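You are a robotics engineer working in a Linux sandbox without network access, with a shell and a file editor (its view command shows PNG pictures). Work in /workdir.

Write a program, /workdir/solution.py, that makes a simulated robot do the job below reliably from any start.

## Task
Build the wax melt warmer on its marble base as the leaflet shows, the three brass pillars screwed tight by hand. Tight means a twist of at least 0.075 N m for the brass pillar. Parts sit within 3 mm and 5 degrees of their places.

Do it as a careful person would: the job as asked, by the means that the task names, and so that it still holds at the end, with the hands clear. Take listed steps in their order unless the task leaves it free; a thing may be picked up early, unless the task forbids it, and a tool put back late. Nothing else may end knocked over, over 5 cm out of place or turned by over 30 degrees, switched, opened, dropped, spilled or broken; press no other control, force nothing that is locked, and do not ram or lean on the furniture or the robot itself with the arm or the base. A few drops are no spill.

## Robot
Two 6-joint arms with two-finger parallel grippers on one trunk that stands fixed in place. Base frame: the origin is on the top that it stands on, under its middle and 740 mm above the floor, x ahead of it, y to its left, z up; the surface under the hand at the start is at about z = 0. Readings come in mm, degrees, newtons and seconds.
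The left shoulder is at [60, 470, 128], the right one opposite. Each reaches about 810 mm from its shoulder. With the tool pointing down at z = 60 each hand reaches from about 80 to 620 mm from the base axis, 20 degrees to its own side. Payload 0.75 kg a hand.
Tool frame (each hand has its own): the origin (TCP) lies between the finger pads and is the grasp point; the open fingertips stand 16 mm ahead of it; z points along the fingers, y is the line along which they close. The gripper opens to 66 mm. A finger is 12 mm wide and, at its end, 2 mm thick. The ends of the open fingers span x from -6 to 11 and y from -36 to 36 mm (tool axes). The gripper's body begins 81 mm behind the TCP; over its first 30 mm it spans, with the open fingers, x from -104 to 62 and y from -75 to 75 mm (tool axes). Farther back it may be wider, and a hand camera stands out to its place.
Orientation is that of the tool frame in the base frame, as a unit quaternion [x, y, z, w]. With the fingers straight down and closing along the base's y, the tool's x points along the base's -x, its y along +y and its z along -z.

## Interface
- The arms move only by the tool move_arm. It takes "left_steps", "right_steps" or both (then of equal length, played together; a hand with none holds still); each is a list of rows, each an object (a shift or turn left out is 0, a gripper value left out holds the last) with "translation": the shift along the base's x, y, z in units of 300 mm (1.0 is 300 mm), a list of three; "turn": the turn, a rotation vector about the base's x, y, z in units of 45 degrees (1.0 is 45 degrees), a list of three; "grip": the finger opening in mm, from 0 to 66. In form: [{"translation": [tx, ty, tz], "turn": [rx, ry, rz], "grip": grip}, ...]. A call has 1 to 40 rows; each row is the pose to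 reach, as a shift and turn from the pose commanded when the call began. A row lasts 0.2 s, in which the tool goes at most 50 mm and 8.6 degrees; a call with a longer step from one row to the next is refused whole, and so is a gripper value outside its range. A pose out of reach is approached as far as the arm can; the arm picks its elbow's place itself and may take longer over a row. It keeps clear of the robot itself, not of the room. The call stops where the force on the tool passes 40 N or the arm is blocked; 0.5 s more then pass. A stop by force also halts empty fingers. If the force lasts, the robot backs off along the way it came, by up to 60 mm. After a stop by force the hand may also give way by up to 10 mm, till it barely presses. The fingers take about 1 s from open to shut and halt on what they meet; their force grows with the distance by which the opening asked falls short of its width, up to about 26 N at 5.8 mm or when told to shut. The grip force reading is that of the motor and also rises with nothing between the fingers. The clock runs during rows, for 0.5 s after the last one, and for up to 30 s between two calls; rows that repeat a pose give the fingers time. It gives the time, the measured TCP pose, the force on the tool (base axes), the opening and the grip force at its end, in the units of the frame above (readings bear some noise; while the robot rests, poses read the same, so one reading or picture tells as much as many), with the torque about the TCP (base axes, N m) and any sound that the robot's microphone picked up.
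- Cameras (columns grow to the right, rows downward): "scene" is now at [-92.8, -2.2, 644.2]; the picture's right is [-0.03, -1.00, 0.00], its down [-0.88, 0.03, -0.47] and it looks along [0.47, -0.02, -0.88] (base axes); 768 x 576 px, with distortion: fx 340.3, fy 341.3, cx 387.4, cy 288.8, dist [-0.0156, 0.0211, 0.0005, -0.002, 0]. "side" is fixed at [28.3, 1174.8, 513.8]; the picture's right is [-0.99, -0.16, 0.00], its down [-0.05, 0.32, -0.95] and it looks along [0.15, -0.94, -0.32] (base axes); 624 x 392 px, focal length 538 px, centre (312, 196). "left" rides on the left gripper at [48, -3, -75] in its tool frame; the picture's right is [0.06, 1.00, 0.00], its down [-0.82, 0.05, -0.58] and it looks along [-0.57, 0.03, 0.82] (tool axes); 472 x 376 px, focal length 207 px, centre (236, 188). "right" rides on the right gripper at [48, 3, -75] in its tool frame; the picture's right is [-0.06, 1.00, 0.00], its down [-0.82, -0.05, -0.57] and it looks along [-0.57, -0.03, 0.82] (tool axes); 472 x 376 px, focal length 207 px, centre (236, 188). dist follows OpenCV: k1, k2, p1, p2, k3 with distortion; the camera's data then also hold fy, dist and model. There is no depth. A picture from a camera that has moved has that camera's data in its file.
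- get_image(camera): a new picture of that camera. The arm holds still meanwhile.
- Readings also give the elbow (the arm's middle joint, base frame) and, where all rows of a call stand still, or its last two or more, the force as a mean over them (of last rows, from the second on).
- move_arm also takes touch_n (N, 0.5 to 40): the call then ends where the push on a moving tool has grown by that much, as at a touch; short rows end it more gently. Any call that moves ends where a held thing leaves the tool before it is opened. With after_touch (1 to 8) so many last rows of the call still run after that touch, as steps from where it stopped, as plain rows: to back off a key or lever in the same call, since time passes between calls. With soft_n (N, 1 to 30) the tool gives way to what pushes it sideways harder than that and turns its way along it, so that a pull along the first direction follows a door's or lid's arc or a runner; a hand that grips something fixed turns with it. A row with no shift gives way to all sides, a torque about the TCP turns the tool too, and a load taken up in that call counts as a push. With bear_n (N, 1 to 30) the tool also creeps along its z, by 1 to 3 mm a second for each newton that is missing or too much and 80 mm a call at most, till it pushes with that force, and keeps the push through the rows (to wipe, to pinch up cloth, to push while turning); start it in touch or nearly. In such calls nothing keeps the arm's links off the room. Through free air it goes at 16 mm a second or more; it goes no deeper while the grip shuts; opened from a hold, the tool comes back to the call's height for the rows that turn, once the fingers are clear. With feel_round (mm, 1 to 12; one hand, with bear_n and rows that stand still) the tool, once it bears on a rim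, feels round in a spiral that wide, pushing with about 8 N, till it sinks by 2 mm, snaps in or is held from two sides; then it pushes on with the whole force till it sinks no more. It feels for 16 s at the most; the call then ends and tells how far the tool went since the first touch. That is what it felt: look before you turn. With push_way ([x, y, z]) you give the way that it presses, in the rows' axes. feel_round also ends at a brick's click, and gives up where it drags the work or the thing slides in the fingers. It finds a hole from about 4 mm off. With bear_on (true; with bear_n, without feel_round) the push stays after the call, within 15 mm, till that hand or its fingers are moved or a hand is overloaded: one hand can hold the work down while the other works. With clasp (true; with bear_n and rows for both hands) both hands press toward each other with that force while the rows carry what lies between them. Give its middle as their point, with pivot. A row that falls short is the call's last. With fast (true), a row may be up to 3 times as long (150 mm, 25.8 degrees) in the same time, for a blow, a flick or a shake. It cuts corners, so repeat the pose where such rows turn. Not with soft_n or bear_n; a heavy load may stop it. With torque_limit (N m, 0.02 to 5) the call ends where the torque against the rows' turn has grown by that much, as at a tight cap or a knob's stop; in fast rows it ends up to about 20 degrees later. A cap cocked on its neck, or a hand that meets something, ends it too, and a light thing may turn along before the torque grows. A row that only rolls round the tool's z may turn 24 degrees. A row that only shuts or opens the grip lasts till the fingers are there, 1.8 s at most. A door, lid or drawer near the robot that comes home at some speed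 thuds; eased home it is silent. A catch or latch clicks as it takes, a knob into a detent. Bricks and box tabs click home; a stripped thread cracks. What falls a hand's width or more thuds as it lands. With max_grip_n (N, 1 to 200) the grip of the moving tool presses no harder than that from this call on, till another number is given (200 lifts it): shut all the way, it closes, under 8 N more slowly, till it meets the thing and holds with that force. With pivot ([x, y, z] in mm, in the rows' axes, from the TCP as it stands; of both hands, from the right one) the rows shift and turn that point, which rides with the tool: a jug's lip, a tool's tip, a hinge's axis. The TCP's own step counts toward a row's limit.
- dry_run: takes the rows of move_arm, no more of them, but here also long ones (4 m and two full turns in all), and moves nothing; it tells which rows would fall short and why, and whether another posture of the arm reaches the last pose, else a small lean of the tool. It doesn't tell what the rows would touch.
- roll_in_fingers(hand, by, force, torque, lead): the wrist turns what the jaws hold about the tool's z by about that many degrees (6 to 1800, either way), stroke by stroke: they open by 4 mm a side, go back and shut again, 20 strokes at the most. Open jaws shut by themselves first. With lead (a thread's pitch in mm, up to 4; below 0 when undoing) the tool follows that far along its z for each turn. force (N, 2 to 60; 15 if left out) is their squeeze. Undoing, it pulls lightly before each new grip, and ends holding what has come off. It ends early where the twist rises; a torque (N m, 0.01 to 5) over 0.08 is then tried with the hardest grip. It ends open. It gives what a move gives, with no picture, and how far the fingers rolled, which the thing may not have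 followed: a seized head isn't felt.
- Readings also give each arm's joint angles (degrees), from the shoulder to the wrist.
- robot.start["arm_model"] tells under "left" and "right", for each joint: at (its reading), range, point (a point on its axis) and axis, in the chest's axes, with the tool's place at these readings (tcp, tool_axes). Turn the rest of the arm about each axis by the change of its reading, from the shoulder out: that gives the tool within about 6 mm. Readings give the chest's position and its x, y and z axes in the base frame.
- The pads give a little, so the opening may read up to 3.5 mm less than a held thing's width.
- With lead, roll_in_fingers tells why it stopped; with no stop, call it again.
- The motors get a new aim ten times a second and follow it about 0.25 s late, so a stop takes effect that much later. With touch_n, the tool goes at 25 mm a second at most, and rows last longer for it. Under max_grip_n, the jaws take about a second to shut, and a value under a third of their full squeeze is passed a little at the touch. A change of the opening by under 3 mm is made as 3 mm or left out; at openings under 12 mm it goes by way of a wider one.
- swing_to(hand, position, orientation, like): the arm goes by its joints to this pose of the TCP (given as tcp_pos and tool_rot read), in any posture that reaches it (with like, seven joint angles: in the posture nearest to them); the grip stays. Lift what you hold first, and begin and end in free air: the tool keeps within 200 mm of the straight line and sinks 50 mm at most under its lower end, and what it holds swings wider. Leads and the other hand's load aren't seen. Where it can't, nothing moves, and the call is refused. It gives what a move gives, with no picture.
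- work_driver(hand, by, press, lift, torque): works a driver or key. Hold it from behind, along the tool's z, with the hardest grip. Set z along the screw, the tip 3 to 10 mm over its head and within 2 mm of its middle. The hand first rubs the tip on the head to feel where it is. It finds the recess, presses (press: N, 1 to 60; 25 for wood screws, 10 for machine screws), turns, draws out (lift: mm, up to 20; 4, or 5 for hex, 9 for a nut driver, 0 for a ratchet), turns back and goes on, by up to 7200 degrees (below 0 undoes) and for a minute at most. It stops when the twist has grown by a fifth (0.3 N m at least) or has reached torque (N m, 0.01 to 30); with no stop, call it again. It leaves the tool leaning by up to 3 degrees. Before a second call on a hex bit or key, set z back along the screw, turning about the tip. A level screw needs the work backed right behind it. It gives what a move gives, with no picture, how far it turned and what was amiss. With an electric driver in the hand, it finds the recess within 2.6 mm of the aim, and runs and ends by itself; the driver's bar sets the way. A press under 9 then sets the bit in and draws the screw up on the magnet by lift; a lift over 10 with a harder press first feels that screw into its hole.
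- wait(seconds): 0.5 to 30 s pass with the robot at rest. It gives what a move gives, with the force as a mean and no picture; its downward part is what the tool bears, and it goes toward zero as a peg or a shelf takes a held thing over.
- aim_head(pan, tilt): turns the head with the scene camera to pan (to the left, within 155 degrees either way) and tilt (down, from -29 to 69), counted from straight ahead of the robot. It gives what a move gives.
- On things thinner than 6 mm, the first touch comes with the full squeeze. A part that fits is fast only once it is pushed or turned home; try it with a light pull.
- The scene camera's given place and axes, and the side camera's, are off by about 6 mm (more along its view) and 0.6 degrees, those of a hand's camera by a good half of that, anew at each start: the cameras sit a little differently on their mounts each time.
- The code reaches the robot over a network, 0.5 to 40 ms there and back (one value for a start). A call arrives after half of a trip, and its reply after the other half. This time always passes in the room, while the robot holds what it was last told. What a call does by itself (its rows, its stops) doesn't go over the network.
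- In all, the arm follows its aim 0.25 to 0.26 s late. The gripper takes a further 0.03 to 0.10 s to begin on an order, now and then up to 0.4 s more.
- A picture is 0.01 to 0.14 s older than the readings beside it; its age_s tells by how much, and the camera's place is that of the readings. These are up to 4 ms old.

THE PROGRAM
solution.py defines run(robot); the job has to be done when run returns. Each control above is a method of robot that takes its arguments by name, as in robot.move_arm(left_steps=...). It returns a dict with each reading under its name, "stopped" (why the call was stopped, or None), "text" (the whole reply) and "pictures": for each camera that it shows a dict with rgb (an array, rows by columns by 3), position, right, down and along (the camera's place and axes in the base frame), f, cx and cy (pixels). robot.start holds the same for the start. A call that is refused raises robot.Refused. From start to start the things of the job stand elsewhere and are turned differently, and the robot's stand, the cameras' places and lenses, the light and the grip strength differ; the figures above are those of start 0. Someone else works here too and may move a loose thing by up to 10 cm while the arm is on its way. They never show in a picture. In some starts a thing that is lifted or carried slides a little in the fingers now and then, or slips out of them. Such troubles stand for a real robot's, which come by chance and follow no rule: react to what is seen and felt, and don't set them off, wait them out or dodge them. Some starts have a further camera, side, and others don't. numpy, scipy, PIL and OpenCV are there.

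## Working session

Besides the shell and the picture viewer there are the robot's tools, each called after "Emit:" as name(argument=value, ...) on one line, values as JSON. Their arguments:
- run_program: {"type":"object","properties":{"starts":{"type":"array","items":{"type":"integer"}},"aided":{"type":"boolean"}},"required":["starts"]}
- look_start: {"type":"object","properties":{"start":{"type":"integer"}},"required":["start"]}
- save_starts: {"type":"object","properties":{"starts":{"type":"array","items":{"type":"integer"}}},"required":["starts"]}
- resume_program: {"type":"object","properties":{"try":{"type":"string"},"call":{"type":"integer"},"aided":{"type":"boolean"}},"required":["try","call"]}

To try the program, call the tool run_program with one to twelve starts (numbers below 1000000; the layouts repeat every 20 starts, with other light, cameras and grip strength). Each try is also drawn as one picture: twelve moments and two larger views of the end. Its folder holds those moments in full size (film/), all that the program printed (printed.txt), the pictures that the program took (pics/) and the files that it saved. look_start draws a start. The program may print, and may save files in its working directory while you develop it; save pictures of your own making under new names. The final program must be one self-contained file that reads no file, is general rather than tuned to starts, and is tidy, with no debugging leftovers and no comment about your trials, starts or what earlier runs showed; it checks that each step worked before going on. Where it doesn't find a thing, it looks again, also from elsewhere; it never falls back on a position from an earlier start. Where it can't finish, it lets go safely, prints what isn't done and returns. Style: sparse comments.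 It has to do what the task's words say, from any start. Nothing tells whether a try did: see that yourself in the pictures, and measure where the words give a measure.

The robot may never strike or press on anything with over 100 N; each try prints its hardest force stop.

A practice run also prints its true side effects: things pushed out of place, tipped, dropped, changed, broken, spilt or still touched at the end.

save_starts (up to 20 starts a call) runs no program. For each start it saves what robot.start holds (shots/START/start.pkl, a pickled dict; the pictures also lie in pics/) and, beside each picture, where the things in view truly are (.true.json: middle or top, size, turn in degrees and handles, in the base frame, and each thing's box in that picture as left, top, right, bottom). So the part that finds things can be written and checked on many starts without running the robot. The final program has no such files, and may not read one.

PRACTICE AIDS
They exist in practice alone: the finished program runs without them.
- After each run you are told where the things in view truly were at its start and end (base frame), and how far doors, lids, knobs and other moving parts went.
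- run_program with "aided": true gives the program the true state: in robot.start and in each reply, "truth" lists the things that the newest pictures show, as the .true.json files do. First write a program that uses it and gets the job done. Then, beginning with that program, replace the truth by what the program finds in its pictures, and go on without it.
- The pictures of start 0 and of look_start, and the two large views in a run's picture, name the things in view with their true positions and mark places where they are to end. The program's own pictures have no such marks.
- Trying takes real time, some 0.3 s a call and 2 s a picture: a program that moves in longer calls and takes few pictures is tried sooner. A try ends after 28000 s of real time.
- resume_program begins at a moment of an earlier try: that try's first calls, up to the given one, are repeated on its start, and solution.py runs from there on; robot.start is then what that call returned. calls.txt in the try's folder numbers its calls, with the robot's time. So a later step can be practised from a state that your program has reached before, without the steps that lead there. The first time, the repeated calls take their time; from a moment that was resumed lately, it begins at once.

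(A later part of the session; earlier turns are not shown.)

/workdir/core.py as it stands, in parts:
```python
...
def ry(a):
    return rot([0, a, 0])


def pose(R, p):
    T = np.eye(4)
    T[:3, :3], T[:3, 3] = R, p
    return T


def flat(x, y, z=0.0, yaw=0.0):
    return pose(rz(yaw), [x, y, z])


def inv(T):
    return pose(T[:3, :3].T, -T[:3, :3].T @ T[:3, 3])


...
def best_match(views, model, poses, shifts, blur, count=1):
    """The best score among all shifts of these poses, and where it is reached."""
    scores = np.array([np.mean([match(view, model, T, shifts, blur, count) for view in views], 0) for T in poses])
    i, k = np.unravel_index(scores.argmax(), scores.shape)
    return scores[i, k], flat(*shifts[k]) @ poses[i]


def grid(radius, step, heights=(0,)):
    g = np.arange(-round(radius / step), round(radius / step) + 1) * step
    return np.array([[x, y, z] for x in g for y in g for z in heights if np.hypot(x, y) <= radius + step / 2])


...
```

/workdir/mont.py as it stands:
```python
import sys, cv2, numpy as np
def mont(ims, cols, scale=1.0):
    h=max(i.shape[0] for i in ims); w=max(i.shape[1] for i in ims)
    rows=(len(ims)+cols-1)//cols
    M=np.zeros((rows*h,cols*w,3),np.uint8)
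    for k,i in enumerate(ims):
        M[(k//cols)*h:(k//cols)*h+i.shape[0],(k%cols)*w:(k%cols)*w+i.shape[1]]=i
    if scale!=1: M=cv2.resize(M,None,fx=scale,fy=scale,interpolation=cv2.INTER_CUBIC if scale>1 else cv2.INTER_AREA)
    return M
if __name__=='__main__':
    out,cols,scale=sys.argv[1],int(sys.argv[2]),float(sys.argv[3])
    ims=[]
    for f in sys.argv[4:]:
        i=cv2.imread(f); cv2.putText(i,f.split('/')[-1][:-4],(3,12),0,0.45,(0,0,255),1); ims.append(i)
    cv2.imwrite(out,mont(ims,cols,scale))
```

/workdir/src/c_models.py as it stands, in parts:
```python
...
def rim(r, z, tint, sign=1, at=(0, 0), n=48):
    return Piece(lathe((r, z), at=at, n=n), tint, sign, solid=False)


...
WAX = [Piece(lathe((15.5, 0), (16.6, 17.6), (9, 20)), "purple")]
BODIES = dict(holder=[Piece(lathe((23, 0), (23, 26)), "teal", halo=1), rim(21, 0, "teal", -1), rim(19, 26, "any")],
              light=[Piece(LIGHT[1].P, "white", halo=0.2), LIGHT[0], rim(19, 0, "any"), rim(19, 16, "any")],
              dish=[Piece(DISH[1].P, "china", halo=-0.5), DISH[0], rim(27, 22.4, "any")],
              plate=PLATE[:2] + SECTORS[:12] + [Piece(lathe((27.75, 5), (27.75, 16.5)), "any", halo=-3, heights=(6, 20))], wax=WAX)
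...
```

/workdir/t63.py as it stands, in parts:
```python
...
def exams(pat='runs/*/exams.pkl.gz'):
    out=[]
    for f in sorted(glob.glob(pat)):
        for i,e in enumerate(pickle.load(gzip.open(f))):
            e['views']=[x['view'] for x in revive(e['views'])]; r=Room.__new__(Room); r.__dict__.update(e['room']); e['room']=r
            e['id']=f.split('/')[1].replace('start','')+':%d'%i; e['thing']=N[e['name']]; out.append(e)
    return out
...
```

```bash
cd /workdir; sed -n 400,800p src/f_job.py
```

```text
            return self.lifted(arm, thing.upright() @ grasp, dz)

        for radius in (45, 12, 12):
            self.travel(arm, goal(clear + 18), grip=opening)
            before = thing.T
            self.track(arm.look(), thing.root(), radius, (5, 5, 1, 0.4, 0.4, 3))
            moved = gap(planned, thing.T)
            if norm(moved[:3]) > 15 or abs(moved[5]) > 8:
                raise Trouble("the %s has moved" % thing.name)
            if norm(gap(before, thing.T)[:2]) < 4:
                break
        if opening < thing.width + 12:
            arm.move(goal(clear), speed=70)
            arm.settle(goal(clear), apply(goal(clear), UP * 16), 1.0, 3)
        arm.move(goal(10), goal(0), speed=70)
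        arm.settle(goal(0), apply(goal(0), UP * 8), 1.0, 4)

    def withdraw(self, arm, thing):
        arm.grip(min(66, thing.width + (6 if thing.model is WAX else 8)))
        arm.move(self.lifted(arm, arm.T, thing.T[2, 3] + thing.height - arm.T[2, 3] + 42), speed=70)

    def pick(self, arm, thing, grasp):
        self.approach(arm, thing, grasp, open_width(thing))
        arm.grip(0, thing.force)
        thing.likely, thing.misses, thing.grasp = [(thing.parent, thing.local)], 0, grasp
        if not arm.holds(thing):
            arm.grip(open_width(thing))
            arm.move(self.lifted(arm, arm.T, 40), speed=70)
            thing.lost = True
            raise Trouble("the fingers missed the %s" % thing.name)
        aside = apply(inv(arm.T) @ thing.T, UP * thing.grip)[1]
        thing.put(nudge(thing.T, np.r_[-arm.T[:3, 1] * aside, 0, 0, 0]), arm)
        if thing.model is PILLAR:
            thing.crown = arm.look().relief(apply(thing.T, CROWN))
        arm.move(raised(arm.T, 22), speed=50, free=False)
        if not arm.holds(thing):
            raise Trouble("the %s has left the fingers" % thing.name)
        if thing.model is PANE and norm(gap(thing.local, inv(grasp))[3:]) > 5:
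            self.square(arm, thing)

    def square(self, arm, pane):
        """Press a held pane's edge on the bare table, so that it lies in the fingers as it should."""
        pane.put(arm.T @ inv(pane.grasp), arm)
        spot = self.plan(pane, None, self.free_spots(pane))[3]
        if spot is not None:
            self.travel(arm, raised(spot, 25) @ pane.grasp)
            arm.move(raised(spot, -12) @ pane.grasp, speed=25, free=False)
            pane.put(level(pane.T), arm)
            arm.move(raised(arm.T, 25), speed=50, free=False)

    def entry(self, thing, depth, again=0):
        """The point that enters first, the thing's pose at the rim of its seat, and its way in.

        A pane feels for its slot with one corner, and with the other one after a miss."""
        if thing.model is not PANE:
            return np.zeros(3), flat(0, 0, depth), []
        side = np.sign(thing.local[0, 0]) * (-1) ** again
        rim = raised(pitched(5 * side, 4), depth)
        way = [flat(x * side, y, z) @ rim for x, y, z in ((0, 0, -3), (0, 2, -3), (0, -2, -3), (0, 0, -5), (5.5, 0, -5))]
        return np.array([side * 33.7, 0, 0]), rim, way + [flat(side, 0, depth - 7)]

    def place(self, arm, thing, parent, seat, depth):
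        """Lower the held thing into its seat, which is that deep; lift and aim anew while it stays on the rim."""
        def target():
            return parent.T @ seat if parent else seat

        def goal(T):
            return arm.eased(target() @ T @ inv(thing.local), apply(target() @ T, tip))

        def look(pressed):
            view, before = arm.look(), target()
            self.in_hand(view, arm, pressed)
            if parent and thing.model is not PLATE:
                self.track(view, parent.root(), 6)
            if norm(gap(before, target())[:2]) > 12 or lean(goal(np.eye(4)) @ thing.local @ inv(target())) > 3.5:
                raise Trouble("the %s or its place has moved" % thing.name)

        def off():
            return (inv(target()) @ thing.T)[:3, 3]

        thing.likely, thing.misses = [(parent, seat)] + thing.likely[-1:], thing.misses + 1
        tip, rim, way = self.entry(thing, depth)
        self.travel(arm, goal(raised(rim, 22)))
        look(thing.misses > 1 and thing.model is not PANE)
        asides = [(0, 0)] * 3 + [(0, 1.5), (0, -1.5), (1.5, 0), (-1.5, 0)] * (thing.model is not PANE or thing.misses > 2)
        for again, aside in enumerate(asides):
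            tip, rim, way = self.entry(thing, depth, again)
            arm.move(goal(raised(rim, 8)), speed=50)
            look(again)
            over = flat(*aside, 3) @ rim
            arm.move(goal(over), speed=50)
            arm.settle(goal(over), apply(target() @ over, tip), 0.7, 3)
            for dz, left in presses(thing, depth):
                arm.move(*(goal(flat(*aside) @ T) for T in way * (dz == -3) + [flat(0, 0, dz)]), speed=25, free=False)
                down = off()[2] < left and norm(off()[:2]) < 4
                if down or off()[2] > depth - 1 > 1:
                    break
            if down and thing.model in (WAX, PILLAR):
                look(False)
                down = norm(off()[:2]) < (1.3 if thing.model is WAX else 3) and off()[2] < (4.5 if thing.model is WAX else 3.5)
            if down and arm.holds(thing):
                return thing.put(target(), parent)
        raise Trouble("the %s does not go in" % thing.name)

    def bring(self, things, parent, seats, depth, tries=14, direct=False):
        """Take one of these things to one of these seats. A pillar on its stud stays in the fingers."""
        def attempt():
            for thing in things:
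                if thing.parent is parent and any(np.allclose(thing.local, seat) for seat in seats):
                    return thing
                if thing.model is PANE and thing.parent in self.arms and thing.misses:
                    self.square(thing.parent, thing)
            (_, arm, grasp, seat), thing = min(((self.plan(t, parent, seats), t) for t in things), key=lambda r: r[0][0])
            if not direct and (arm is None or (thing.parent is arm and thing.misses > (0 if thing.model is PLATE else 2))):
                things[:] = [self.relay(things, parent, seats)]
                raise Trouble("the %s needs another grasp" % thing.name)
            if arm is None:
                raise Trouble("the %s is out of reach" % thing.name)
            if thing.parent is not arm:
                if thing.model is PLATE and parent:
                    self.travel(arm, self.lifted(arm, parent.T @ seat @ grasp, 35))
                    self.track(arm.look(), parent, 12)
                self.pick(arm, thing, grasp)
            things[:] = [thing]
            self.place(arm, thing, parent, seat, depth)
            if thing.model is not PILLAR or parent is not self.base:
                self.withdraw(arm, thing)
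                if not self.seated(arm, thing):
                    raise Trouble("the %s does not sit right" % thing.name)
            return thing

        return self.persist(attempt, tries)

    def stations(self, thing):
        """Where a thing can be put down between two grasps, as (parent, seats, depth)."""
        block, stand = self.things["block"], self.things["stand"]
        if thing.model is PILLAR:
            return [(block, turns(seat, 15), HOLE_DEPTH) for seat in vacant(block, HOLES)]
        if thing.model is PANE:
            return [(rack, turns(seat, 180), depth) for rack, seats, depth in ((self.base, CHANNELS, CHANNEL_DEPTH), (stand, SLOTS, SLOT_DEPTH))
                    for seat in vacant(rack, seats)]
        return [(None, turns(spot, 30), 2) for spot in self.free_spots(thing, 360)]

    def free_spots(self, thing, step=30):
        """Poses on the emptiest parts of the table, turned in these steps."""
        spots = [flat(x, y) for x in range(160, 450, 40) for y in range(-200, 210, 40)]
        room, ball = Room(self.groups([thing])), np.array([[0, 0, 10, thing.size]])
        spots.sort(key=lambda T: 0.1 * abs(T[1, 3]) - min(60, room.gaps(T, ball).min()))
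        return [T for spot in spots[:6] for T in turns(spot, step)]

    def relay(self, things, parent, seats):
        """Put one of these things down where a hand can take it on to one of these seats."""
        best = (np.inf, None, None)
        for thing in things:
            home = thing.T, thing.parent
            for station in self.stations(thing):
                there, _, _, seat = self.plan(thing, *station[:2])
                if seat is not None:
                    thing.put(station[0].T @ seat if station[0] else seat, station[0])
                    onward = self.plan(thing, parent, seats)[0]
                    best = min(best, (there + onward + 50 * (station[0] is not self.base), thing, station), key=lambda r: r[0])
                    thing.put(*home)
        if best[1] is None:
            raise Failure("the %s is out of reach" % things[0].name)
        return self.bring([best[1]], *best[2], tries=8, direct=True)

    # -- Picking up what has fallen --

    def suspects(self, thing):
        """Lines of sight, as (eye, point on the table), on which a fallen thing may lie."""
        for n, view in enumerate(self.overviews(thing.T[:3, 3])):
            eye, view.solids = view.T[:3, 3], view.solids + sum(self.groups(), [])
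            if n == 0:
                yield from ((eye, point) for strength, point in arrivals(view, self.before, thing.size) if strength > 0.1)
            score, T = find_on_table(view, thing)
            if score > 0.12:
                yield eye, T[:3, 3] + (T[:3, 3] - eye) * 15 / (eye[2] - 15) + UP * (15 + 225 / (eye[2] - 15))

    def examine(self, thing):
        """Find a fallen thing, on the table or on other things, by looking from three sides."""
        room, best = Room(self.groups()), (0.0, None)
        for eye, foot in self.suspects(thing):
            points = np.array([p for z in range(8, 180, 6) for p in [foot + (eye - foot) * z / eye[2]]
                               if z < 27 or 0 < room.gaps(flat(*p), np.zeros((1, 4)))[2:].min() < 25])
            for _ in range(2):
                aim, views = points.mean(0), []
                arm = self.nearest(aim)
                for yaw in (115, 0, -115):
                    self.travel(arm, self.viewpoint(arm, aim, yaw, 65, 35 + thing.size + np.ptp(points[:, 2]) / 3), grip=66)
                    views.append(arm.look())
                score, T = locate(views, thing, points, room)
                points = apply(T, [UP * thing.height / 2])
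                if norm(points[0] - aim) < 20:
                    break
            best = max(best, (score, T), key=lambda found: found[0])
            if score > 0.22:
                break
        if best[0] < 0.14:
            raise Failure("the %s is not to be found" % thing.name)
        thing.put(best[1])

    def righting(self, thing):
        """The best (effort, arm, tool where it takes, tool where it sets down) to turn a thing toward upright."""
        room, balls = Room(self.groups([thing])), hand_balls(open_width(thing)) - [0, 0, 0, 4]
        axis, held, tilts = thing.T[:3, 2], thing.parent, (0, 15, -15, 30, -30, 40, -40, 50)
        point = apply(thing.T, UP * (thing.grip - 10 if axis[2] > 0.7 else thing.height / 2))
        directions = range(0, 360, 15) if abs(axis[2]) > 0.94 else heading(axis) + np.array([0, 15, -15, 180, 195, 165])
        spots, best = self.free_spots(thing), (np.inf, None, None, None)
        for arm in [held] if held else self.arms:
            def rated(poses):
                return [(self.effort(arm, thing, T, 22, room, balls) + 0.2 * lean(T), T) for T in poses]

            takes = [(0, arm.T)] if held else rated(flat(*point) @ grasp_of(10, d, tilt) for d in directions for tilt in tilts)
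            puts = [min(rated(spot @ grasp_of(30, 0, tilt) for spot in spots), key=lambda r: r[0]) for tilt in tilts]
            for (a, P), (b, Q) in itertools.product(takes, puts):
                T = Q @ inv(P) @ thing.T
                askew = np.degrees(np.arccos(np.clip(T[2, 2], -1, 1))) + 100 * abs(P[:3, 1] @ axis)
                if a + b + 2 * askew < best[0]:
                    best = (a + b + 2 * askew, arm, P, raised(Q, -apply(T, thing.hull())[:, 2].min()))
        return best

    def rescue(self, thing):
        """Stand a fallen thing on the table, with a quarter turn at a time if it has tumbled."""
        for _ in range(6):
            if not thing.parent:
                self.examine(thing)
                if thing.T[2, 2] > 0.96 and thing.T[2, 3] < 5:
                    thing.lost, thing.fell, thing.likely, thing.not_at = False, False, [], []
                    return thing.put(level(thing.T))
            _, arm, take, put = self.righting(thing)
            if arm is None or (thing.model is PLATE and thing.T[2, 2] < 0.3):
                break
            if not thing.parent:
                self.travel(arm, self.lifted(arm, take, 45), grip=open_width(thing))
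                seen = best_match([arm.look()], thing.body, [thing.T], grid(6, 1), 1.5)[1]
                take = seen @ inv(thing.T) @ take
                arm.move(raised(take, 10), take, speed=60)
                arm.settle(take, apply(take, PADS), 1.0, 3)
                arm.grip(0, thing.force)
                thing.put(seen, arm)
                if not arm.holds(thing):
                    arm.grip(open_width(thing))
                arm.move(self.lifted(arm, arm.T, 35), speed=50, free=False)
            if arm.holds(thing) and arm.shut:
                self.travel(arm, raised(put, 22))
                arm.move(raised(put, -3), speed=30, free=False)
                arm.grip(min(66, thing.width + 8))
                arm.move(self.lifted(arm, arm.T, 55), speed=60)
            thing.put(level(thing.T))
        raise Failure("the fallen %s cannot be stood up" % thing.name)

    # -- Screwing --

    def stroke(self, pillar, arm, tilt):
        """The longest clockwise run of directions in which this arm can hold the pillar."""
        room, balls = Room(self.groups([pillar, self.base])), hand_balls(24)
        foot, best, run = flat(*pillar.T[:3, 3]), [], []
        for direction in arm.azimuth(foot[:3, 3]) + np.arange(150, -151, -5):
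            T = foot @ grasp_of(SCREW_GRIP, direction, tilt)
            run = run + [direction] if arm.reaches(T, 1) and room.gaps(T, balls).min() > 6 else []
            best = max(best, run, key=len)
        return best

    def screw(self, pillar):
        """Run a pillar down in strokes until it seats, twist it as hard as the fingers can, and test the twist."""
        def grasp(direction):
            return grasp_of(SCREW_GRIP, direction, tilt, PADS if tilt else (1.5, 0, 10))

        def hold(direction):
            return flat(*pillar.T[:3, 3]) @ grasp(direction)

        holder = next((arm for arm in self.arms if arm.shut), None)
        options = [(self.stroke(pillar, arm, tilt), arm, tilt) for arm in self.arms for tilt in (0, 10, 18, 26, 34)]
        run, arm, tilt = max(options, key=lambda o: len(o[0]) * (0.3 if o[2] else 1) - 0.2 * o[2] + 3 * (o[1] is holder))
        if len(run) < 8:
            raise Failure("a pillar is out of reach for screwing")
        if arm is not holder:
            if holder:
                self.withdraw(holder, pillar)
            self.approach(arm, pillar, flat(0, 0, 0, -heading(pillar.T[:, 0])) @ grasp(run[0]), 30)
        stage, test, early = 0, 0.09, 0
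        for _ in range(45):
            sweep, step, limit = ((300, 15, 0.05), (30, 5, 0.14), (30, 5, test))[stage]
            now = run[0] + wrap(heading(-arm.T[:, 0]) - run[0] + 150) - 150
            first = min(run[0], max(now, run[-1] + sweep))
            last = max(run[-1], first - sweep)
            arm.grip(24)
            if not tilt and lean(arm.T) < 2:
                arm.roll(arm.command[5] + now - first)
            else:
                arm.move(hold(first), speed=110)
            self.sight(arm.look(), self.base, 4, TRACKING)
            miss = gap(arm.T, hold(first))
            if norm(miss[:2]) > 1.2 or abs(miss[2]) > 5 or norm(miss[3:5]) > 1.2:
                arm.move(hold(first), speed=60)
                arm.settle(hold(first), hold(first)[:3, 3], 0.9, 3)
            arm.relax(0.4, grip=0, max_grip_n=200)
            if arm.opening > pillar.width:
                arm.grip(0)
            if not arm.holds(pillar):
                pillar.lost = True
                raise Trouble("the fingers missed the pillar")
            begun = heading(-arm.T[:, 0])
            if tilt:
                poses = [hold(d) for d in np.linspace(first, last, int((first - last) / min(step, 7)) + 2)[1:]]
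                felt = not arm.follow(poses, free=False, torque_limit=limit)
            else:
                felt = not arm.roll(arm.command[5] + first - last, step, torque_limit=limit)
            pillar.turned += wrap(begun - heading(-arm.T[:, 0]) - 150) + 150
            pillar.local = flat(*pillar.local[:2, 3], DECK + max(0, 3 - pillar.turned / 360))
            if stage == 2 and felt:
                self.withdraw(arm, pillar)
                if not self.seated(arm, pillar):
                    raise Trouble("a pillar does not sit right")
                return
            if stage == 2:
                stage, test = 0, max(0.078, test - 0.006)
            elif stage == 0 and felt and pillar.turned < 900 and early < 4:
                early += 1
            elif felt or stage == 1:
                stage += 1
        raise Trouble("a pillar does not get tight")

    # -- The steps --

    def prepare(self):
        """Find the things, and tune the hands' cameras and the head's on the base."""
        self.head_shift = np.zeros(3)
        self.survey()
        if self.base.lost:
            self.find(self.base)
        self.calibrate()
        base = self.base.T
        self.survey()
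        shift = gap(self.base.T, base)[:3]
        if self.base.lost or norm(shift) > 45:
            raise Trouble("the base has moved")
        for thing in self.things.values():
            thing.put(base if thing is self.base else flat(*shift) @ thing.T)
        self.head_shift, self.leaflet = shift, flat(*shift) @ self.leaflet

    def stack(self, name, below, z, depth):
        thing, self.before = self.things[name], self.head_view()
        self.bring([thing], self.things[below], turns(flat(0, 0, z), thing.period or 15), depth)

    def fill(self, model, seats, step, depth):
        """Bring a loose thing of this kind to the vacant seat on the base that is hardest to reach."""
        loose = [thing for thing in self.all if thing.model is model and thing.parent is not self.base]
        seat = max(vacant(self.base, seats), key=lambda s: min(self.plan(t, self.base, turns(s, step))[0] for t in loose))
        return self.bring(loose, self.base, turns(seat, step), depth)

    def add_pillar(self):
        pillar = self.fill(PILLAR, STUDS, 15, STUD_DEPTH)
        seat = pillar.local

        def attempt():
            if pillar.parent is not self.base:
                self.bring([pillar], self.base, turns(seat, 15), STUD_DEPTH)
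            self.screw(pillar)

        self.persist(attempt, 5)

    def steps(self):
        return ([("finding the parts", lambda: self.persist(self.prepare, 4)),
                 ("the teal holder in the brass ring", lambda: self.stack("holder", "base", DECK, 5.5)),
                 ("the night light in the holder", lambda: self.stack("light", "holder", 19, 7))]
                + [("pillar %d screwed tight" % n, self.add_pillar) for n in (1, 2, 3)]
                + [("pane %d in its channel" % n, lambda: self.fill(PANE, CHANNELS, 180, CHANNEL_DEPTH)) for n in (1, 2, 3)]
                + [("the top plate on the pins", lambda: self.stack("plate", "base", DECK + 95, 10)),
                   ("the dish on the collar", lambda: self.stack("dish", "plate", 11, 6)),
                   ("the wax melt in the dish", lambda: self.stack("wax", "dish", 11, 2))])

    def finish(self):
        """Put down whatever is still held, and take the hands away."""
        for thing in self.all:
            thing.lost = False
        for arm in self.arms:
            for thing in list(arm.children):
                for station in self.stations(thing) + [(None, self.free_spots(thing), 2)]:
                    if arm.children:
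                        with suppress(Failure):
                            self.bring([thing], *station, tries=1, direct=True)
            with suppress(Failure):
                self.persist(lambda: self.park(arm), 3)


def run(robot):
    job = Job(robot)
    steps = job.steps()
    try:
        while steps:
            steps[0][1]()
            steps.pop(0)
    except Failure as failure:
        print("Stopped because %s. Not done: %s." % (failure, "; ".join(name for name, _ in steps)))
    job.finish()
```

```bash
cd /workdir; cat dbg.py; cat xdrop.py; cat t63.py; cat t61.py; cat ed.py
```

```text
import pickle, sys
np.set_printoptions(suppress=True, linewidth=200, precision=1)
LOG = open('log.txt', 'w')
def log(*a): print(*a, file=LOG, flush=True)
def say(*a): log(*a); print(*a)
FITS, _fit, _send, _look = [], fit, Arm.send, Arm.look
def fit(view, model, T, sigma, reaches=(6, 4, 3, 2, 2), frame=None):
    r = _fit(view, model, T, sigma, reaches, frame)
    who = sys._getframe(1)
    if who.f_code.co_name not in ('find_on_table', 'find_leaflet', 'find_mount'):
        th = who.f_locals.get('thing'); name = th.name if th else ''
        FITS.append(dict(who=who.f_code.co_name.replace('refit', 'in_hand'), by=sys._getframe(2).f_code.co_name, name=name, rgb=view.rgb, f=view.f, c=view.c, cam=view.T.copy(), solids=list(view.solids), model=model, T0=T, T=r[0], sigma=sigma, frame=frame, share=r[1], count=r[2]))
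        log('      fit%d' % (len(FITS) - 1), FITS[-1]['by'], who.f_code.co_name, name, '%.2f %d' % r[1:], gap(T, r[0]) if frame is None else gap(inv(frame) @ T, inv(frame) @ r[0]))
    return r
def dump():
    import gzip
    class P(pickle.Pickler):
        def reducer_override(s, o):
            if isinstance(o, Piece): return dict, (dict(o.__dict__, pid=id(o)),)
            return NotImplemented
    with gzip.open('fits.pkl.gz', 'wb', 1) as f: P(f).dump(FITS)
    pickle.dump(MOVES, open('moves.pkl', 'wb'))
MOVES = []
def _logsend(self, commands, **o):
    c0, q0 = self.command.copy(), self.q.copy()
    try: return _send(self, commands, **o)
    finally:
        MOVES.append(dict(side=self.side, c0=c0, q0=q0, commands=np.array(commands), q=self.q.copy(), offset=self.offset.copy(), o=o, held=len(self.children), t=self.reply['time'], who=sys._getframe(3).f_code.co_name, force=self.reply[self.side + '_ft_force'], torque=self.reply[self.side + '_wrist_torque'], opening=self.opening))
        snd = {k: v for k, v in self.reply.items() if 'sound' in k or 'heard' in k}
        if any(snd.values()): say('  SOUND', now(self), snd)
Arm.send = _logsend
class Count:
    def __init__(s, robot, n=0): s.robot, s.n, s.start, s.Refused, s.last = robot, n, robot.start, robot.Refused, robot.start
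    def __getattr__(s, name):
        def call(**k):
            s.last = getattr(s.robot, name)(**k); s.n += 1
            return s.last
        return call
def checkpoint(J, tag):
    owners = J.all + J.arms
    st = dict(n=J.robot.n, things=[(owners.index(t.parent) if t.parent else None, t.local, t.lost) for t in J.all],
              arms=[{k: v for k, v in a.__dict__.items() if k not in ('robot', 'children')} for a in J.arms],
              job=dict(leaflet=J.leaflet, head_shift=J.head_shift))
    pickle.dump(st, open('ck_%s.pkl' % tag, 'wb')); log('CK', tag, J.robot.n)
def restore(robot, path):
    st = pickle.load(open(path, 'rb'))
    class Dummy:
        start = pickle.load(open('/workdir/shots/0/start.pkl', 'rb'))
    J = Job(Dummy); J.robot = Count(robot, st['n']); owners = J.all + J.arms
    for a, d in zip(J.arms, st['arms']): d.pop('width'); a.__dict__.update(d); a.robot = J.robot
    for t in J.all: t.children = []
    for t, (p, L, *lost) in zip(J.all, st['things']):
        t.parent, t.local, t.lost = None if p is None else owners[p], L, any(lost)
        if t.parent: t.parent.children.append(t)
    J.__dict__.update(st['job'])
    return J
def trace(cls, name, post):
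    f = getattr(cls, name)
    def g(self, *a, **k):
        r = f(self, *a, **k); post(self, r, *a, **k); return r
    setattr(cls, name, g)
def now(a): return 't%d c%d f%d' % (a.reply['time'], a.robot.n, len(FITS))
HOPS = []
trace(Job, 'pick', lambda J, r, arm, thing, grasp: log(' pick', now(arm), arm.side[0], thing.name, 'tilt %d' % round(lean(grasp)), 'open', arm.opening, gap(inv(grasp), thing.local)))
trace(Job, 'place', lambda J, r, arm, thing, parent, seat, depth: log(' place', now(arm), thing.name))
_move = Arm.move
def _m(self, *g, **k):
    r = _move(self, *g, **k); fr = sys._getframe(1)
    if fr.f_code.co_name == 'place' and k.get('free') is False:
        L = fr.f_locals; log('   down', L['aside'], L['dz'], gap(np.eye(4), inv(L['target']()) @ L['thing'].T), self.reply[self.side+'_ft_force'])
        if L['dz'] == presses(L['thing'], L['depth'])[0][0]: HOPS.append(L['thing'].name.split()[-1][:3])
    return r
Arm.move = _m
_inh = Job.in_hand
def _i(self, view, arm, pressed):
    t = arm.children[0]; before = t.local
    _inh(self, view, arm, pressed); g = gap(before, t.local)
    if norm(g[:3]) > 3 or norm(g[3:]) > 2.5: say('  SLID', now(arm), arm.children[0].name, g)
Job.in_hand = _i
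_cs = crown_shift
def crown_shift(view, pillar, across):
    r = _cs(view, pillar, across); log('      crown', r, '%.2f' % np.corrcoef(pillar.crown, view.relief(apply(pillar.T @ flat(0, 0, r), CROWN)))[0, 1]); return r
def _seated(J, r, arm, thing):
    f = FITS[-1]; log(' seated', r, thing.name, '%.2f' % f['share'], gap(f['T0'], f['T']))
trace(Job, 'seated', _seated)
def _twist(arm, r, *a, **k):
    if 'torque_limit' in k: log('   twist', now(arm), arm.side[0], 'tilt %d' % lean(arm.T), k['torque_limit'], 'by %.0f' % (arm.q[5] - arm.q5), 'STOP' if not r else '', arm.opening)
    arm.q5 = arm.q[5]
trace(Arm, 'roll', _twist); trace(Arm, 'follow', _twist)
TURNS = []
trace(Job, 'screw', lambda J, r, pillar: (TURNS.append(round(pillar.turned)), log(' screwed', pillar.turned, J.base.T[:2, 3], '%.1f' % heading(J.base.T[:, 0]))))
trace(Job, 'find', lambda J, r, thing: say('  FOUND', thing.name, thing.T[:3, 3], thing.parent and thing.parent.name))
_rec = Job.recover
def _r(self):
    a = max(self.arms, key=lambda a: a.reply['time'])
    say('  TROUBLE', now(a), str(sys.exc_info()[1])[:110], a.opening, a.T[:3, 3]); log(a.reply['text']); _rec(self)
Job.recover = _r
RESUME = None
def run(robot):
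    J = restore(robot, '/workdir/runs/%s/ck_%d.pkl' % RESUME) if RESUME else Job(Count(robot))
    try:
        for i, (name, step) in enumerate(J.steps()):
            if RESUME and i < RESUME[1]: continue
            if i: checkpoint(J, i)
            step()
            if not i: log([a.offset for a in J.arms], J.head_shift, [t.name for t in J.all if t.lost])
    except Failure as e: say('FAILURE', name, e)
    finally:
        try: J.finish()
        finally: print(' '.join(HOPS), TURNS); dump()
trace(Job, 'square', lambda J, r, arm, pane: say('  SQUARED', now(arm), gap(inv(pane.grasp), pane.local), MOVES[-2]['force']))
_bm = best_match
def best_match(views, model, poses, shifts, blur, count=1):
    r = _bm(views, model, poses, shifts, blur, count)
    if model is PANE_FACE:
        v = views[0]
        FITS.append(dict(who='plumb', by='plumb', name='face', rgb=v.rgb, f=v.f, c=v.c, cam=v.T.copy(), solids=list(v.solids), model=model, T0=poses[len(poses) // 2], T=r[1], sigma=0, frame=None, share=r[0], count=0))
        HOPS.append('%.2f' % r[0])
    return r

import gzip
RNG, DROPPED, EXAMS = None, {}, []
DROPS = dict(holder=2, light=2, plate=1, dish=1, wax=2)
_mv = Arm.move
def _drop(self, *goals, **k):
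    global RNG
    t = self.children[0] if self.children else None
    if t and t.body and sys._getframe(1).f_code.co_name == 'cross' and sys._getframe(3).f_code.co_name == 'place':
        key = [n for n, b in BODIES.items() if b is t.body][0]
        RNG = RNG or np.random.default_rng(int(abs(t.T[0, 3] * 1000)))
        if DROPPED.get(key, 0) < DROPS[key]:
            DROPPED[key] = DROPPED.get(key, 0) + 1
            poses = [T for a, b in zip((self.T, *goals), goals) for T in self.path(a, b, k['speed'])]
            far = np.array([norm(gap(T, goals[-1])[:2]) for T in poses])
            i = int(np.argmax(far <= (RNG.uniform(15, 100) if RNG.random() < 0.5 else RNG.uniform(0.1, 1) * far[0]))); i = max(i, 2)
            self.follow(poses[:i + 1]); tilt = 0
            if RNG.random() < 0.5 and key != 'plate':
                tilt = RNG.uniform(30, 50); T = raised(self.T, 25) @ pose(ry(-tilt), [0, 0, 0])
                if self.reaches(T): _mv(self, T)
                else: tilt = 0
            say('DROP', key, t.T[:3, 3].round(), 'to go %d' % far[i], 'tilt %d' % tilt)
            self.grip(66); _mv(self, raised(self.T, 35)); self.grip(0)
            return _mv(self, *goals[-2:], **k)
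    return _mv(self, *goals, **k)
Arm.move = _drop
_loc = locate
def locate(views, thing, points, room):
    r = _loc(views, thing, points, room); J = sys._getframe(1).f_locals['self']
    tr = [t for t in J.robot.last.get('truth') or [] if all(w in t['name'] for w in thing.name.split())]
    c = apply(r[1], UP * thing.height / 2)
    say('  EXAM', len(EXAMS), thing.name.split()[-1], '%.2f' % r[0], c.round(), 'tilt %d' % np.degrees(np.arccos(np.clip(r[1][2, 2], -1, 1))), [((np.array(t['centre']) + J.head_shift * 0 - c).round(), t['tilt']) for t in tr])
    EXAMS.append(dict(name=thing.name, points=points, room=room.__dict__, truth=tr, T=r[1], score=r[0], views=[dict(rgb=v.rgb, f=v.f, c=v.c, cam=v.T.copy(), solids=[(dict(p.__dict__), T) for p, T in v.solids], model=[]) for v in views]))
    pickle.dump(EXAMS, gzip.open('exams.pkl.gz', 'wb', 1))
    return r
def _rt(J, r, thing):
    if r[1]: say('  RIGHT', '%d' % r[0], r[1].side[0], 'tilts %d %d' % (lean(r[2]), lean(r[3])))
trace(Job, 'righting', _rt)
from dev import *
import gzip,sys
TH=make_things(); N={t.name:t for t in TH.values()}
def exams(pat='runs/*/exams.pkl.gz'):
    out=[]
    for f in sorted(glob.glob(pat)):
        for i,e in enumerate(pickle.load(gzip.open(f))):
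            e['views']=[x['view'] for x in revive(e['views'])]; r=Room.__new__(Room); r.__dict__.update(e['room']); e['room']=r
            e['id']=f.split('/')[1].replace('start','')+':%d'%i; e['thing']=N[e['name']]; out.append(e)
    return out
def tiles(e,T=None,model=None,w=150):
    ims=[]; T=e['T'] if T is None else T
    for v in e['views']:
        th=e['thing']; u=v.pixels(apply(T,UP*th.height/2)); r=th.size*1.6*207/norm(v.T[:3,3]-T[:3,3]); k=w/2/r
        M=np.array([[-k,0,w/2+k*u[0]],[0,-k,w/2+k*u[1]]]); im=cv2.warpAffine(np.ascontiguousarray(v.rgb[...,::-1]),M,(w,w),flags=cv2.INTER_CUBIC)
        if model:
            for p,P,n in outline(v,model,T,4,False):
                for q in v.pixels(apply(T,P)): cv2.circle(im,tuple((M@np.r_[q,1]).round().astype(int).tolist()),0,(0,0,255),-1)
        ims.append(im)
    cv2.putText(ims[0],e['id'][4:]+' %s'%[t['tilt'] for t in e['truth']],(2,11),0,0.4,(0,0,255),1)
    return ims
if __name__=='__main__':
    E=[e for e in exams() if sys.argv[1] in e['name']]
    cv2.imwrite('v/a.png',mont([im for e in E for im in tiles(e,model=e['thing'].body)],9,1))
from dev import *
import core
TH=make_things(); N={t.name:t for t in TH.values()}
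room=Room([solids(ROBOT,np.eye(4))])
if __name__=='__main__':
  ims=[]; rng=np.random.default_rng(0)
  for r,idx in (('3',(1,5,9,13)),('8',(1,5,9,13,18))):
    S=revive(pickle.load(open(f'runs/031_start{r}/shots.pkl','rb')))
    for i in idx:
        e=S[i]; n=e['name']; views=[S[i+k]['view'] for k in range(3)]; th=N[n]; h=th.height
        tr=[t for t in e['truth'] if n.split()[-1] in t['name'] and n.split()[0] in t['name']][0]
        c=np.array(tr['centre'])+[-6 if r=='3' else 4,0,0]+rng.uniform(-6,6,3); c[2]=0
        pts=np.array([c+[0,0,z] for z in (8,14,20,26)])
        t=time.time(); s,T=locate(views,th,pts,room); t=time.time()-t
        others=[round(locate(views,o,pts,room)[0],2) for o in TH.values() if o.body and o is not th]
        head=[x for x in S[i:] if x['tag']=='head'][0]['view']; prev=[x for x in S[:i] if x['tag'][:4]=='head'][-1]['view']
        print(r,n,'%.2f'%s,apply(T,UP*h/2)-tr['centre'],T[:3,2],e['T'][:3,2],tr['tilt'],'%.1fs'%t,np.array(others),[(round(float(a),2),int(norm(p[:2]-c[:2]))) for a,p in arrivals(head,prev,th.size)])
def sub(path, *pairs):
    path='/workdir/src/'+path if not path.startswith('/') else path
    s=open(path).read()
    for a,b in pairs:
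        assert s.count(a)==1,(path,a,s.count(a))
        s=s.replace(a,b)
    open(path,'w').write(s)
```

```bash
cd /workdir; cat dev.py; ls runs | tail -20; python3 t63.py holder; python3 -c "
import cv2; print(cv2.imread('/workdir/v/a.png').shape)"
```

```text
from core import *
import pickle, json, glob, time
from mont import mont
np.set_printoptions(suppress=True,linewidth=200,precision=2)
def draw(view, items, k=3, crop=True, pad=15, flip=True, label=None):
    im = cv2.resize(view.rgb[..., ::-1], None, fx=k, fy=k, interpolation=cv2.INTER_CUBIC)
    U=[]
    for model,T in items:
        for p,P,n in outline(view, model, T):
            for u in view.pixels(apply(T,P)):
                cv2.circle(im, tuple(((u + .5) * k - .5).round().astype(int).tolist()), 1 if k>1.5 else 0, (255, 0, 0) if p.tint not in('black','teal','purple') else (0,0,255), -1); U.append(u)
    if crop and U:
        U=np.array(U); a=(np.maximum((U.min(0)-pad)*k,0)).astype(int); b=((U.max(0)+pad)*k).astype(int)
        im=im[a[1]:b[1],a[0]:b[0]]
    im=np.ascontiguousarray(im[::-1, ::-1] if flip else im)
    if label: cv2.putText(im,label,(3,12),0,0.45,(0,0,255),1)
    return im
class Fake:
    def __init__(s,st): s.start=st
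def start(s): return pickle.load(open(f'shots/{s}/start.pkl','rb'))
def truth(s):
    out=[]
    for f in glob.glob(f'shots/{s}/pics/000_*.true.json'):
        for t in json.load(open(f))['things']:
            if not any(o['name']==t['name'] and o['centre']==t['centre'] for o in out): out.append(t)
    return out
def loadfits(run):
    import gzip
    F=pickle.load(gzip.open(glob.glob(f'runs/{run}*/fits.pkl.gz')[0]))
    memo={}
    def pc(d):
        if id(d) not in memo:
            p=Piece.__new__(Piece); p.__dict__.update(d); memo[id(d)]=p
        return memo[id(d)]
    for e in F:
        v=View.__new__(View); v.rgb,v.f,v.c,v.T,v.maps=e['rgb'],e['f'],e['c'],e['cam'],{}
        v.solids=[(pc(p),T) for p,T in e['solids']]; e['view']=v; e['model']=[pc(p) for p in e['model']]
    return F
def show(run,idx,cols=4,k=2,crop=True,out='v/a.png',scale=1,pad=25):
    F=loadfits(run) if isinstance(run,str) else run
    cv2.imwrite(out,mont([draw(F[i]['view'],[(F[i]['model'],F[i]['T'])],k=k,crop=crop,pad=pad,label=f"{i} {F[i]['who']} {F[i]['share']:.2f}") for i in idx],cols,scale))
def revive(F):
    memo={}
    def pc(d):
        if id(d) not in memo:
            p=Piece.__new__(Piece); p.__dict__.update(d); memo[id(d)]=p
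        return memo[id(d)]
    for e in F:
        v=View.__new__(View); v.rgb,v.f,v.c,v.T,v.maps=e['rgb'],e['f'],e['c'],e['cam'],{}
        v.solids=[(pc(p),T) for p,T in e['solids']]; e['view']=v; e['model']=[pc(p) for p in e['model']]
    return F
030_start44
030_start45
030_start46
030_start47
030_start48
030_start49
030_start50
030_start51
030_start52
030_start53
030_start54
031_start3
031_start8
032_start49
033_start49
034_start49
035_start49
036_start1
036_start2
036_start4
(600, 1350, 3)
```

View /workdir/v/a.png

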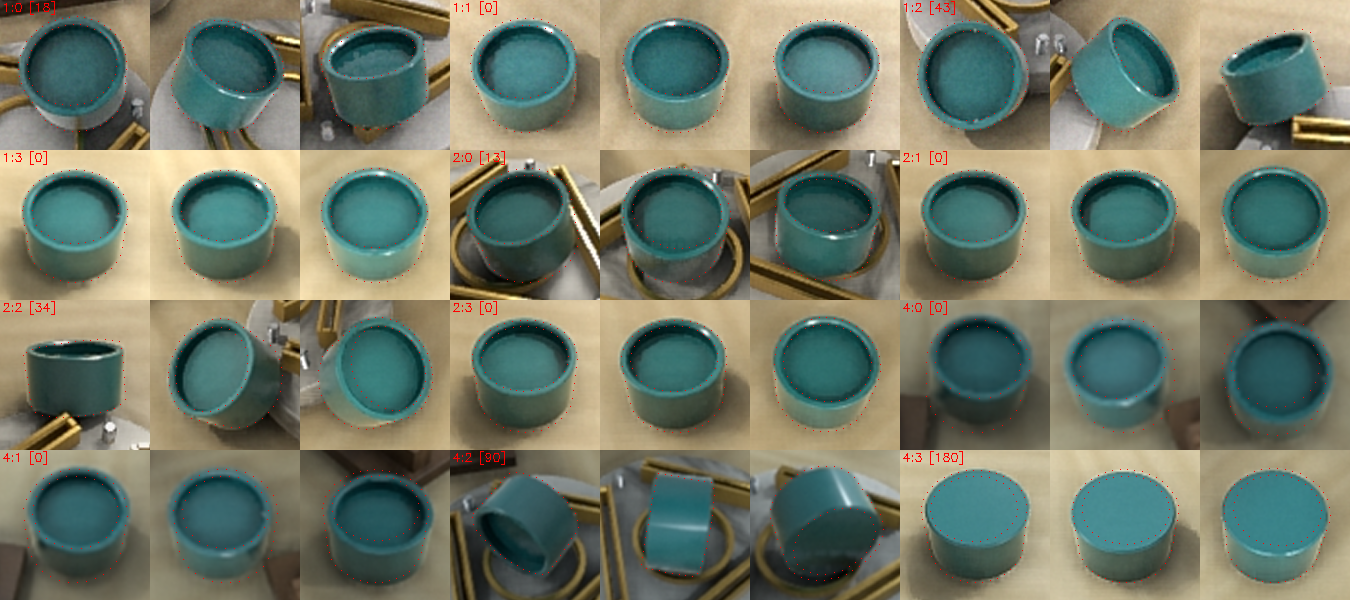

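```bash
cd /workdir; cat > t64.py <<'E'
from t63 import *
E=exams()
def flipped(th,T):
    m=flat(0,0,th.height/2); return T@m@pose(ry(180),[0,0,0])@inv(m)
def sc(e,model,T,c=30):
    return best_match(e['views'],model,[T],grid(1,1,(-1,0,1)),1.2,c)[0]
cands=dict(holder=[[BODIES['holder'][0],rim(r,26,'black')] for r in (18.5,19,19.5)],
  light=[BODIES['light'],BODIES['light'][:2]],dish=[BODIES['dish']],melt=[WAX])
for e in E:
    for k,ms in cands.items():
        if k==e['name'].split()[-1]:
            T=e['T']; print(e['id'],k,'est %3d'%np.degrees(np.arccos(np.clip(T[2,2],-1,1))),[t['tilt'] for t in e['truth']],'%.2f'%e['score'],' | '.join('%.2f %.2f'%(sc(e,m,T),sc(e,m,flipped(e['thing'],T))) for m in ms))
E
python3 t64.py
```

```text
036_1:0 holder est  14 [18] 0.36 0.39 0.34 | 0.40 0.34 | 0.40 0.34
036_1:1 holder est   0 [0] 0.36 0.39 0.34 | 0.42 0.34 | 0.43 0.34
036_1:2 holder est  44 [43] 0.36 0.39 0.37 | 0.41 0.37 | 0.41 0.37
036_1:3 holder est   0 [0] 0.37 0.40 0.35 | 0.42 0.35 | 0.43 0.35
036_1:4 light est   4 [0] 0.32 0.34 0.21 | 0.20 -0.02
036_1:5 light est   0 [0] 0.28 0.28 0.14 | 0.17 -0.07
036_1:6 light est   3 [0] 0.32 0.34 0.23 | 0.22 0.02
036_1:7 light est   4 [0] 0.32 0.34 0.22 | 0.22 0.01
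036_1:8 light est   0 [0] 0.27 0.28 0.13 | 0.17 -0.08
036_1:9 light est   0 [0] 0.28 0.28 0.13 | 0.16 -0.09
036_1:11 dish est   0 [0] 0.39 0.41 0.07
036_1:12 dish est   3 [0] 0.43 0.47 0.13
036_1:13 dish est   0 [0] 0.46 0.46 0.08
036_1:14 melt est  92 [87] 0.24 0.32 0.32
036_1:15 melt est  90 [87] 0.22 0.31 0.31
036_1:16 melt est 126 [87] 0.03 0.10 0.09
036_1:17 melt est  34 [87] 0.13 0.17 0.16
036_1:18 melt est  79 [87] 0.06 0.10 0.08
036_1:19 melt est  87 [87] 0.22 0.31 0.30
036_1:20 melt est   0 [0] 0.32 0.32 0.31
036_1:21 melt est  83 [87] 0.27 0.29 0.29
036_1:22 melt est  83 [87] 0.27 0.29 0.29
036_1:23 melt est  71 [0] 0.28 0.30 0.29
036_1:24 melt est   4 [0] 0.30 0.32 0.31
036_1:25 melt est   0 [0] 0.31 0.31 0.31
036_2:0 holder est  12 [13] 0.35 0.38 0.33 | 0.39 0.33 | 0.40 0.33
036_2:1 holder est   0 [0] 0.37 0.39 0.34 | 0.41 0.34 | 0.42 0.34
036_2:2 holder est  37 [34] 0.33 0.33 0.34 | 0.33 0.34 | 0.34 0.34
036_2:3 holder est   0 [0] 0.37 0.39 0.34 | 0.42 0.34 | 0.42 0.34
036_2:4 light est  30 [34] 0.35 0.37 0.24 | 0.23 -0.01
036_2:5 light est   0 [0] 0.28 0.28 0.14 | 0.17 -0.06
036_2:6 light est  27 [26] 0.29 0.31 0.19 | 0.17 -0.05
036_2:7 light est   0 [0] 0.28 0.28 0.15 | 0.19 -0.06
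036_2:10 dish est   0 [0] 0.36 0.38 0.00
036_2:11 dish est   3 [0] 0.44 0.46 0.08
036_2:12 dish est   0 [0] 0.45 0.45 0.07
036_2:13 melt est  90 [87] 0.31 0.31 0.30
036_2:14 melt est  90 [87] 0.32 0.32 0.32
036_2:15 melt est  90 [87] 0.32 0.32 0.32
036_2:16 melt est  90 [87] 0.32 0.32 0.32
036_2:17 melt est  90 [87] 0.33 0.33 0.32
036_2:18 melt est  90 [87] 0.33 0.33 0.32
036_2:19 melt est  90 [87] 0.33 0.33 0.32
036_2:20 melt est  90 [87] 0.32 0.32 0.32
036_2:21 melt est  90 [87] 0.33 0.33 0.32
036_2:22 melt est  90 [87] 0.33 0.33 0.32
036_2:23 melt est  90 [87] 0.33 0.33 0.32
036_2:24 melt est  90 [87] 0.33 0.33 0.32
036_2:25 melt est  90 [87] 0.33 0.33 0.32
036_4:0 holder est   0 [0] 0.31 0.32 0.29 | 0.32 0.29 | 0.32 0.29
036_4:1 holder est   0 [0] 0.32 0.34 0.31 | 0.35 0.31 | 0.35 0.31
036_4:2 holder est  83 [90] 0.31 0.32 0.32 | 0.32 0.32 | 0.32 0.32
036_4:3 holder est   0 [180] 0.35 0.28 0.35 | 0.29 0.35 | 0.30 0.35
036_4:4 light est   9 [0] 0.27 0.29 0.20 | 0.18 -0.00
036_4:5 light est 180 [0] 0.27 0.28 0.17 | 0.13 0.02
```

```bash
cd /workdir; python3 t63.py melt; python3 -c "
import cv2; print(cv2.imread('/workdir/v/a.png').shape)"; ls runs/036_start2 runs/036_start2/film; cat runs/036_start2/printed.txt | tail -40
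```

```text
(1650, 1350, 3)
runs/036_start2:
calls.txt
ck_1.pkl
ck_10.pkl
ck_11.pkl
ck_2.pkl
ck_3.pkl
ck_4.pkl
ck_5.pkl
ck_6.pkl
ck_7.pkl
ck_8.pkl
ck_9.pkl
exams.pkl.gz
film
film.png
fits.pkl.gz
log.txt
moves.pkl
pics
printed.txt
solution.py

runs/036_start2/film:
00_0s.png
01_86s.png
02_183s.png
03_353s.png
04_607s.png
05_831s.png
06_1191s.png
07_1484s.png
08_1610s.png
09_1844s.png
10_1970s.png
11_2100s.png
DROP wax [388. -50. 197.] to go 37 tilt 31
  TROUBLE t1517 c670 f217 the wax melt has left the fingers 0.0 [357.8 -65.2 192.2]
  TROUBLE t1530 c674 f217 stopped in row 29 (right hand): the force on the tool passed its limit at 40 N (the readings are from after th 65.8 [ 337.2 -481.    95.8]
  TROUBLE t1545 c679 f217 stopped in row 28 (right hand): the force on the tool passed its limit at 45 N (the readings are from after th 65.8 [ 337.5 -482.9   96.4]
  TROUBLE t1561 c684 f217 stopped in row 29 (right hand): the force on the tool passed its limit at 42 N (the readings are from after th 65.8 [ 338.1 -487.    95.7]
  EXAM 13 melt 0.31 [ 306. -445.   17.] tilt 90 [(array([-2., -0., -1.]), 87)]
  RIGHT 25 r tilts 40 50
  TROUBLE t1602 c697 f217 stopped in row 5 (right hand): the force on the tool passed its limit at 51 N (the readings are from after the 50.9 [ 312.9 -443.3   71.2]
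  EXAM 14 melt 0.32 [ 309. -444.   17.] tilt 90 [(array([-3.,  1., -1.]), 87)]
  EXAM 15 melt 0.32 [ 308. -444.   18.] tilt 90 [(array([-2.,  1., -2.]), 87)]
  RIGHT 26 r tilts 50 40
  TROUBLE t1682 c718 f217 stopped in row 5 (right hand): the force on the tool passed its limit at 51 N (the readings are from after the 50.9 [ 315.3 -441.6   75.3]
  EXAM 16 melt 0.32 [ 308. -444.   18.] tilt 90 [(array([-2.,  1., -2.]), 87)]
  EXAM 17 melt 0.33 [ 308. -444.   17.] tilt 90 [(array([-2.,  1., -1.]), 87)]
  RIGHT 50 r tilts 40 50
  TROUBLE t1756 c738 f217 stopped in row 5 (right hand): the force on the tool passed its limit at 47 N (the readings are from after the 50.9 [ 316.8 -438.9   69.8]
  EXAM 18 melt 0.33 [ 308. -444.   17.] tilt 90 [(array([-2.,  1., -1.]), 87)]
  EXAM 19 melt 0.33 [ 308. -444.   17.] tilt 90 [(array([-2.,  1., -1.]), 87)]
  RIGHT 51 r tilts 50 40
  TROUBLE t1835 c759 f217 stopped in row 5 (right hand): the force on the tool passed its limit at 48 N (the readings are from after the 50.9 [ 314.9 -439.9   73.9]
  EXAM 20 melt 0.32 [ 308. -444.   18.] tilt 90 [(array([-2.,  1., -2.]), 87)]
  RIGHT 61 r tilts 30 40
  TROUBLE t1883 c773 f217 stopped in row 5 (right hand): the force on the tool passed its limit at 49 N (the readings are from after the 50.9 [ 314.3 -438.8   73.7]
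  EXAM 21 melt 0.33 [ 309. -444.   18.] tilt 90 [(array([-3.,  1., -2.]), 87)]
  RIGHT 71 r tilts 14 50
  TROUBLE t1924 c786 f217 stopped in row 5 (right hand): the force on the tool passed its limit at 49 N (the readings are from after the 50.9 [ 315.7 -441.4   67.4]
  EXAM 22 melt 0.33 [ 309. -444.   17.] tilt 90 [(array([-3.,  1., -1.]), 87)]
  RIGHT 75 r tilts 40 50
  TROUBLE t1963 c799 f217 stopped in row 5 (right hand): the force on the tool passed its limit at 46 N (the readings are from after the 50.9 [ 317.5 -440.8   68.9]
  EXAM 23 melt 0.33 [ 309. -444.   17.] tilt 90 [(array([-3.,  1., -1.]), 87)]
  RIGHT 86 r tilts 30 40
  TROUBLE t2011 c813 f217 stopped in row 5 (right hand): the force on the tool passed its limit at 45 N (the readings are from after the 50.9 [ 316.5 -436.6   72.5]
  EXAM 24 melt 0.33 [ 309. -444.   17.] tilt 90 [(array([-3.,  1., -1.]), 87)]
  RIGHT 96 r tilts 14 50
  TROUBLE t2053 c826 f217 stopped in row 5 (right hand): the force on the tool passed its limit at 49 N (the readings are from after the 50.9 [ 316.3 -442.3   65.6]
  EXAM 25 melt 0.33 [ 309. -444.   17.] tilt 90 [(array([-3.,  1., -1.]), 87)]
  RIGHT 100 r tilts 40 50
  TROUBLE t2092 c839 f217 stopped in row 6 (right hand): the force on the tool passed its limit at 46 N (the readings are from after the 50.9 [ 317.6 -439.5   68. ]
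FAILURE the wax melt in the dish stopped in row 6 (right hand): the force on the tool passed its limit at 46 N (the readings are from after the stop); the commanded pose is now the measured one
0.55 0.31 0.66 0.37 0.61 0.34 [1097, 1096, 1094]
```

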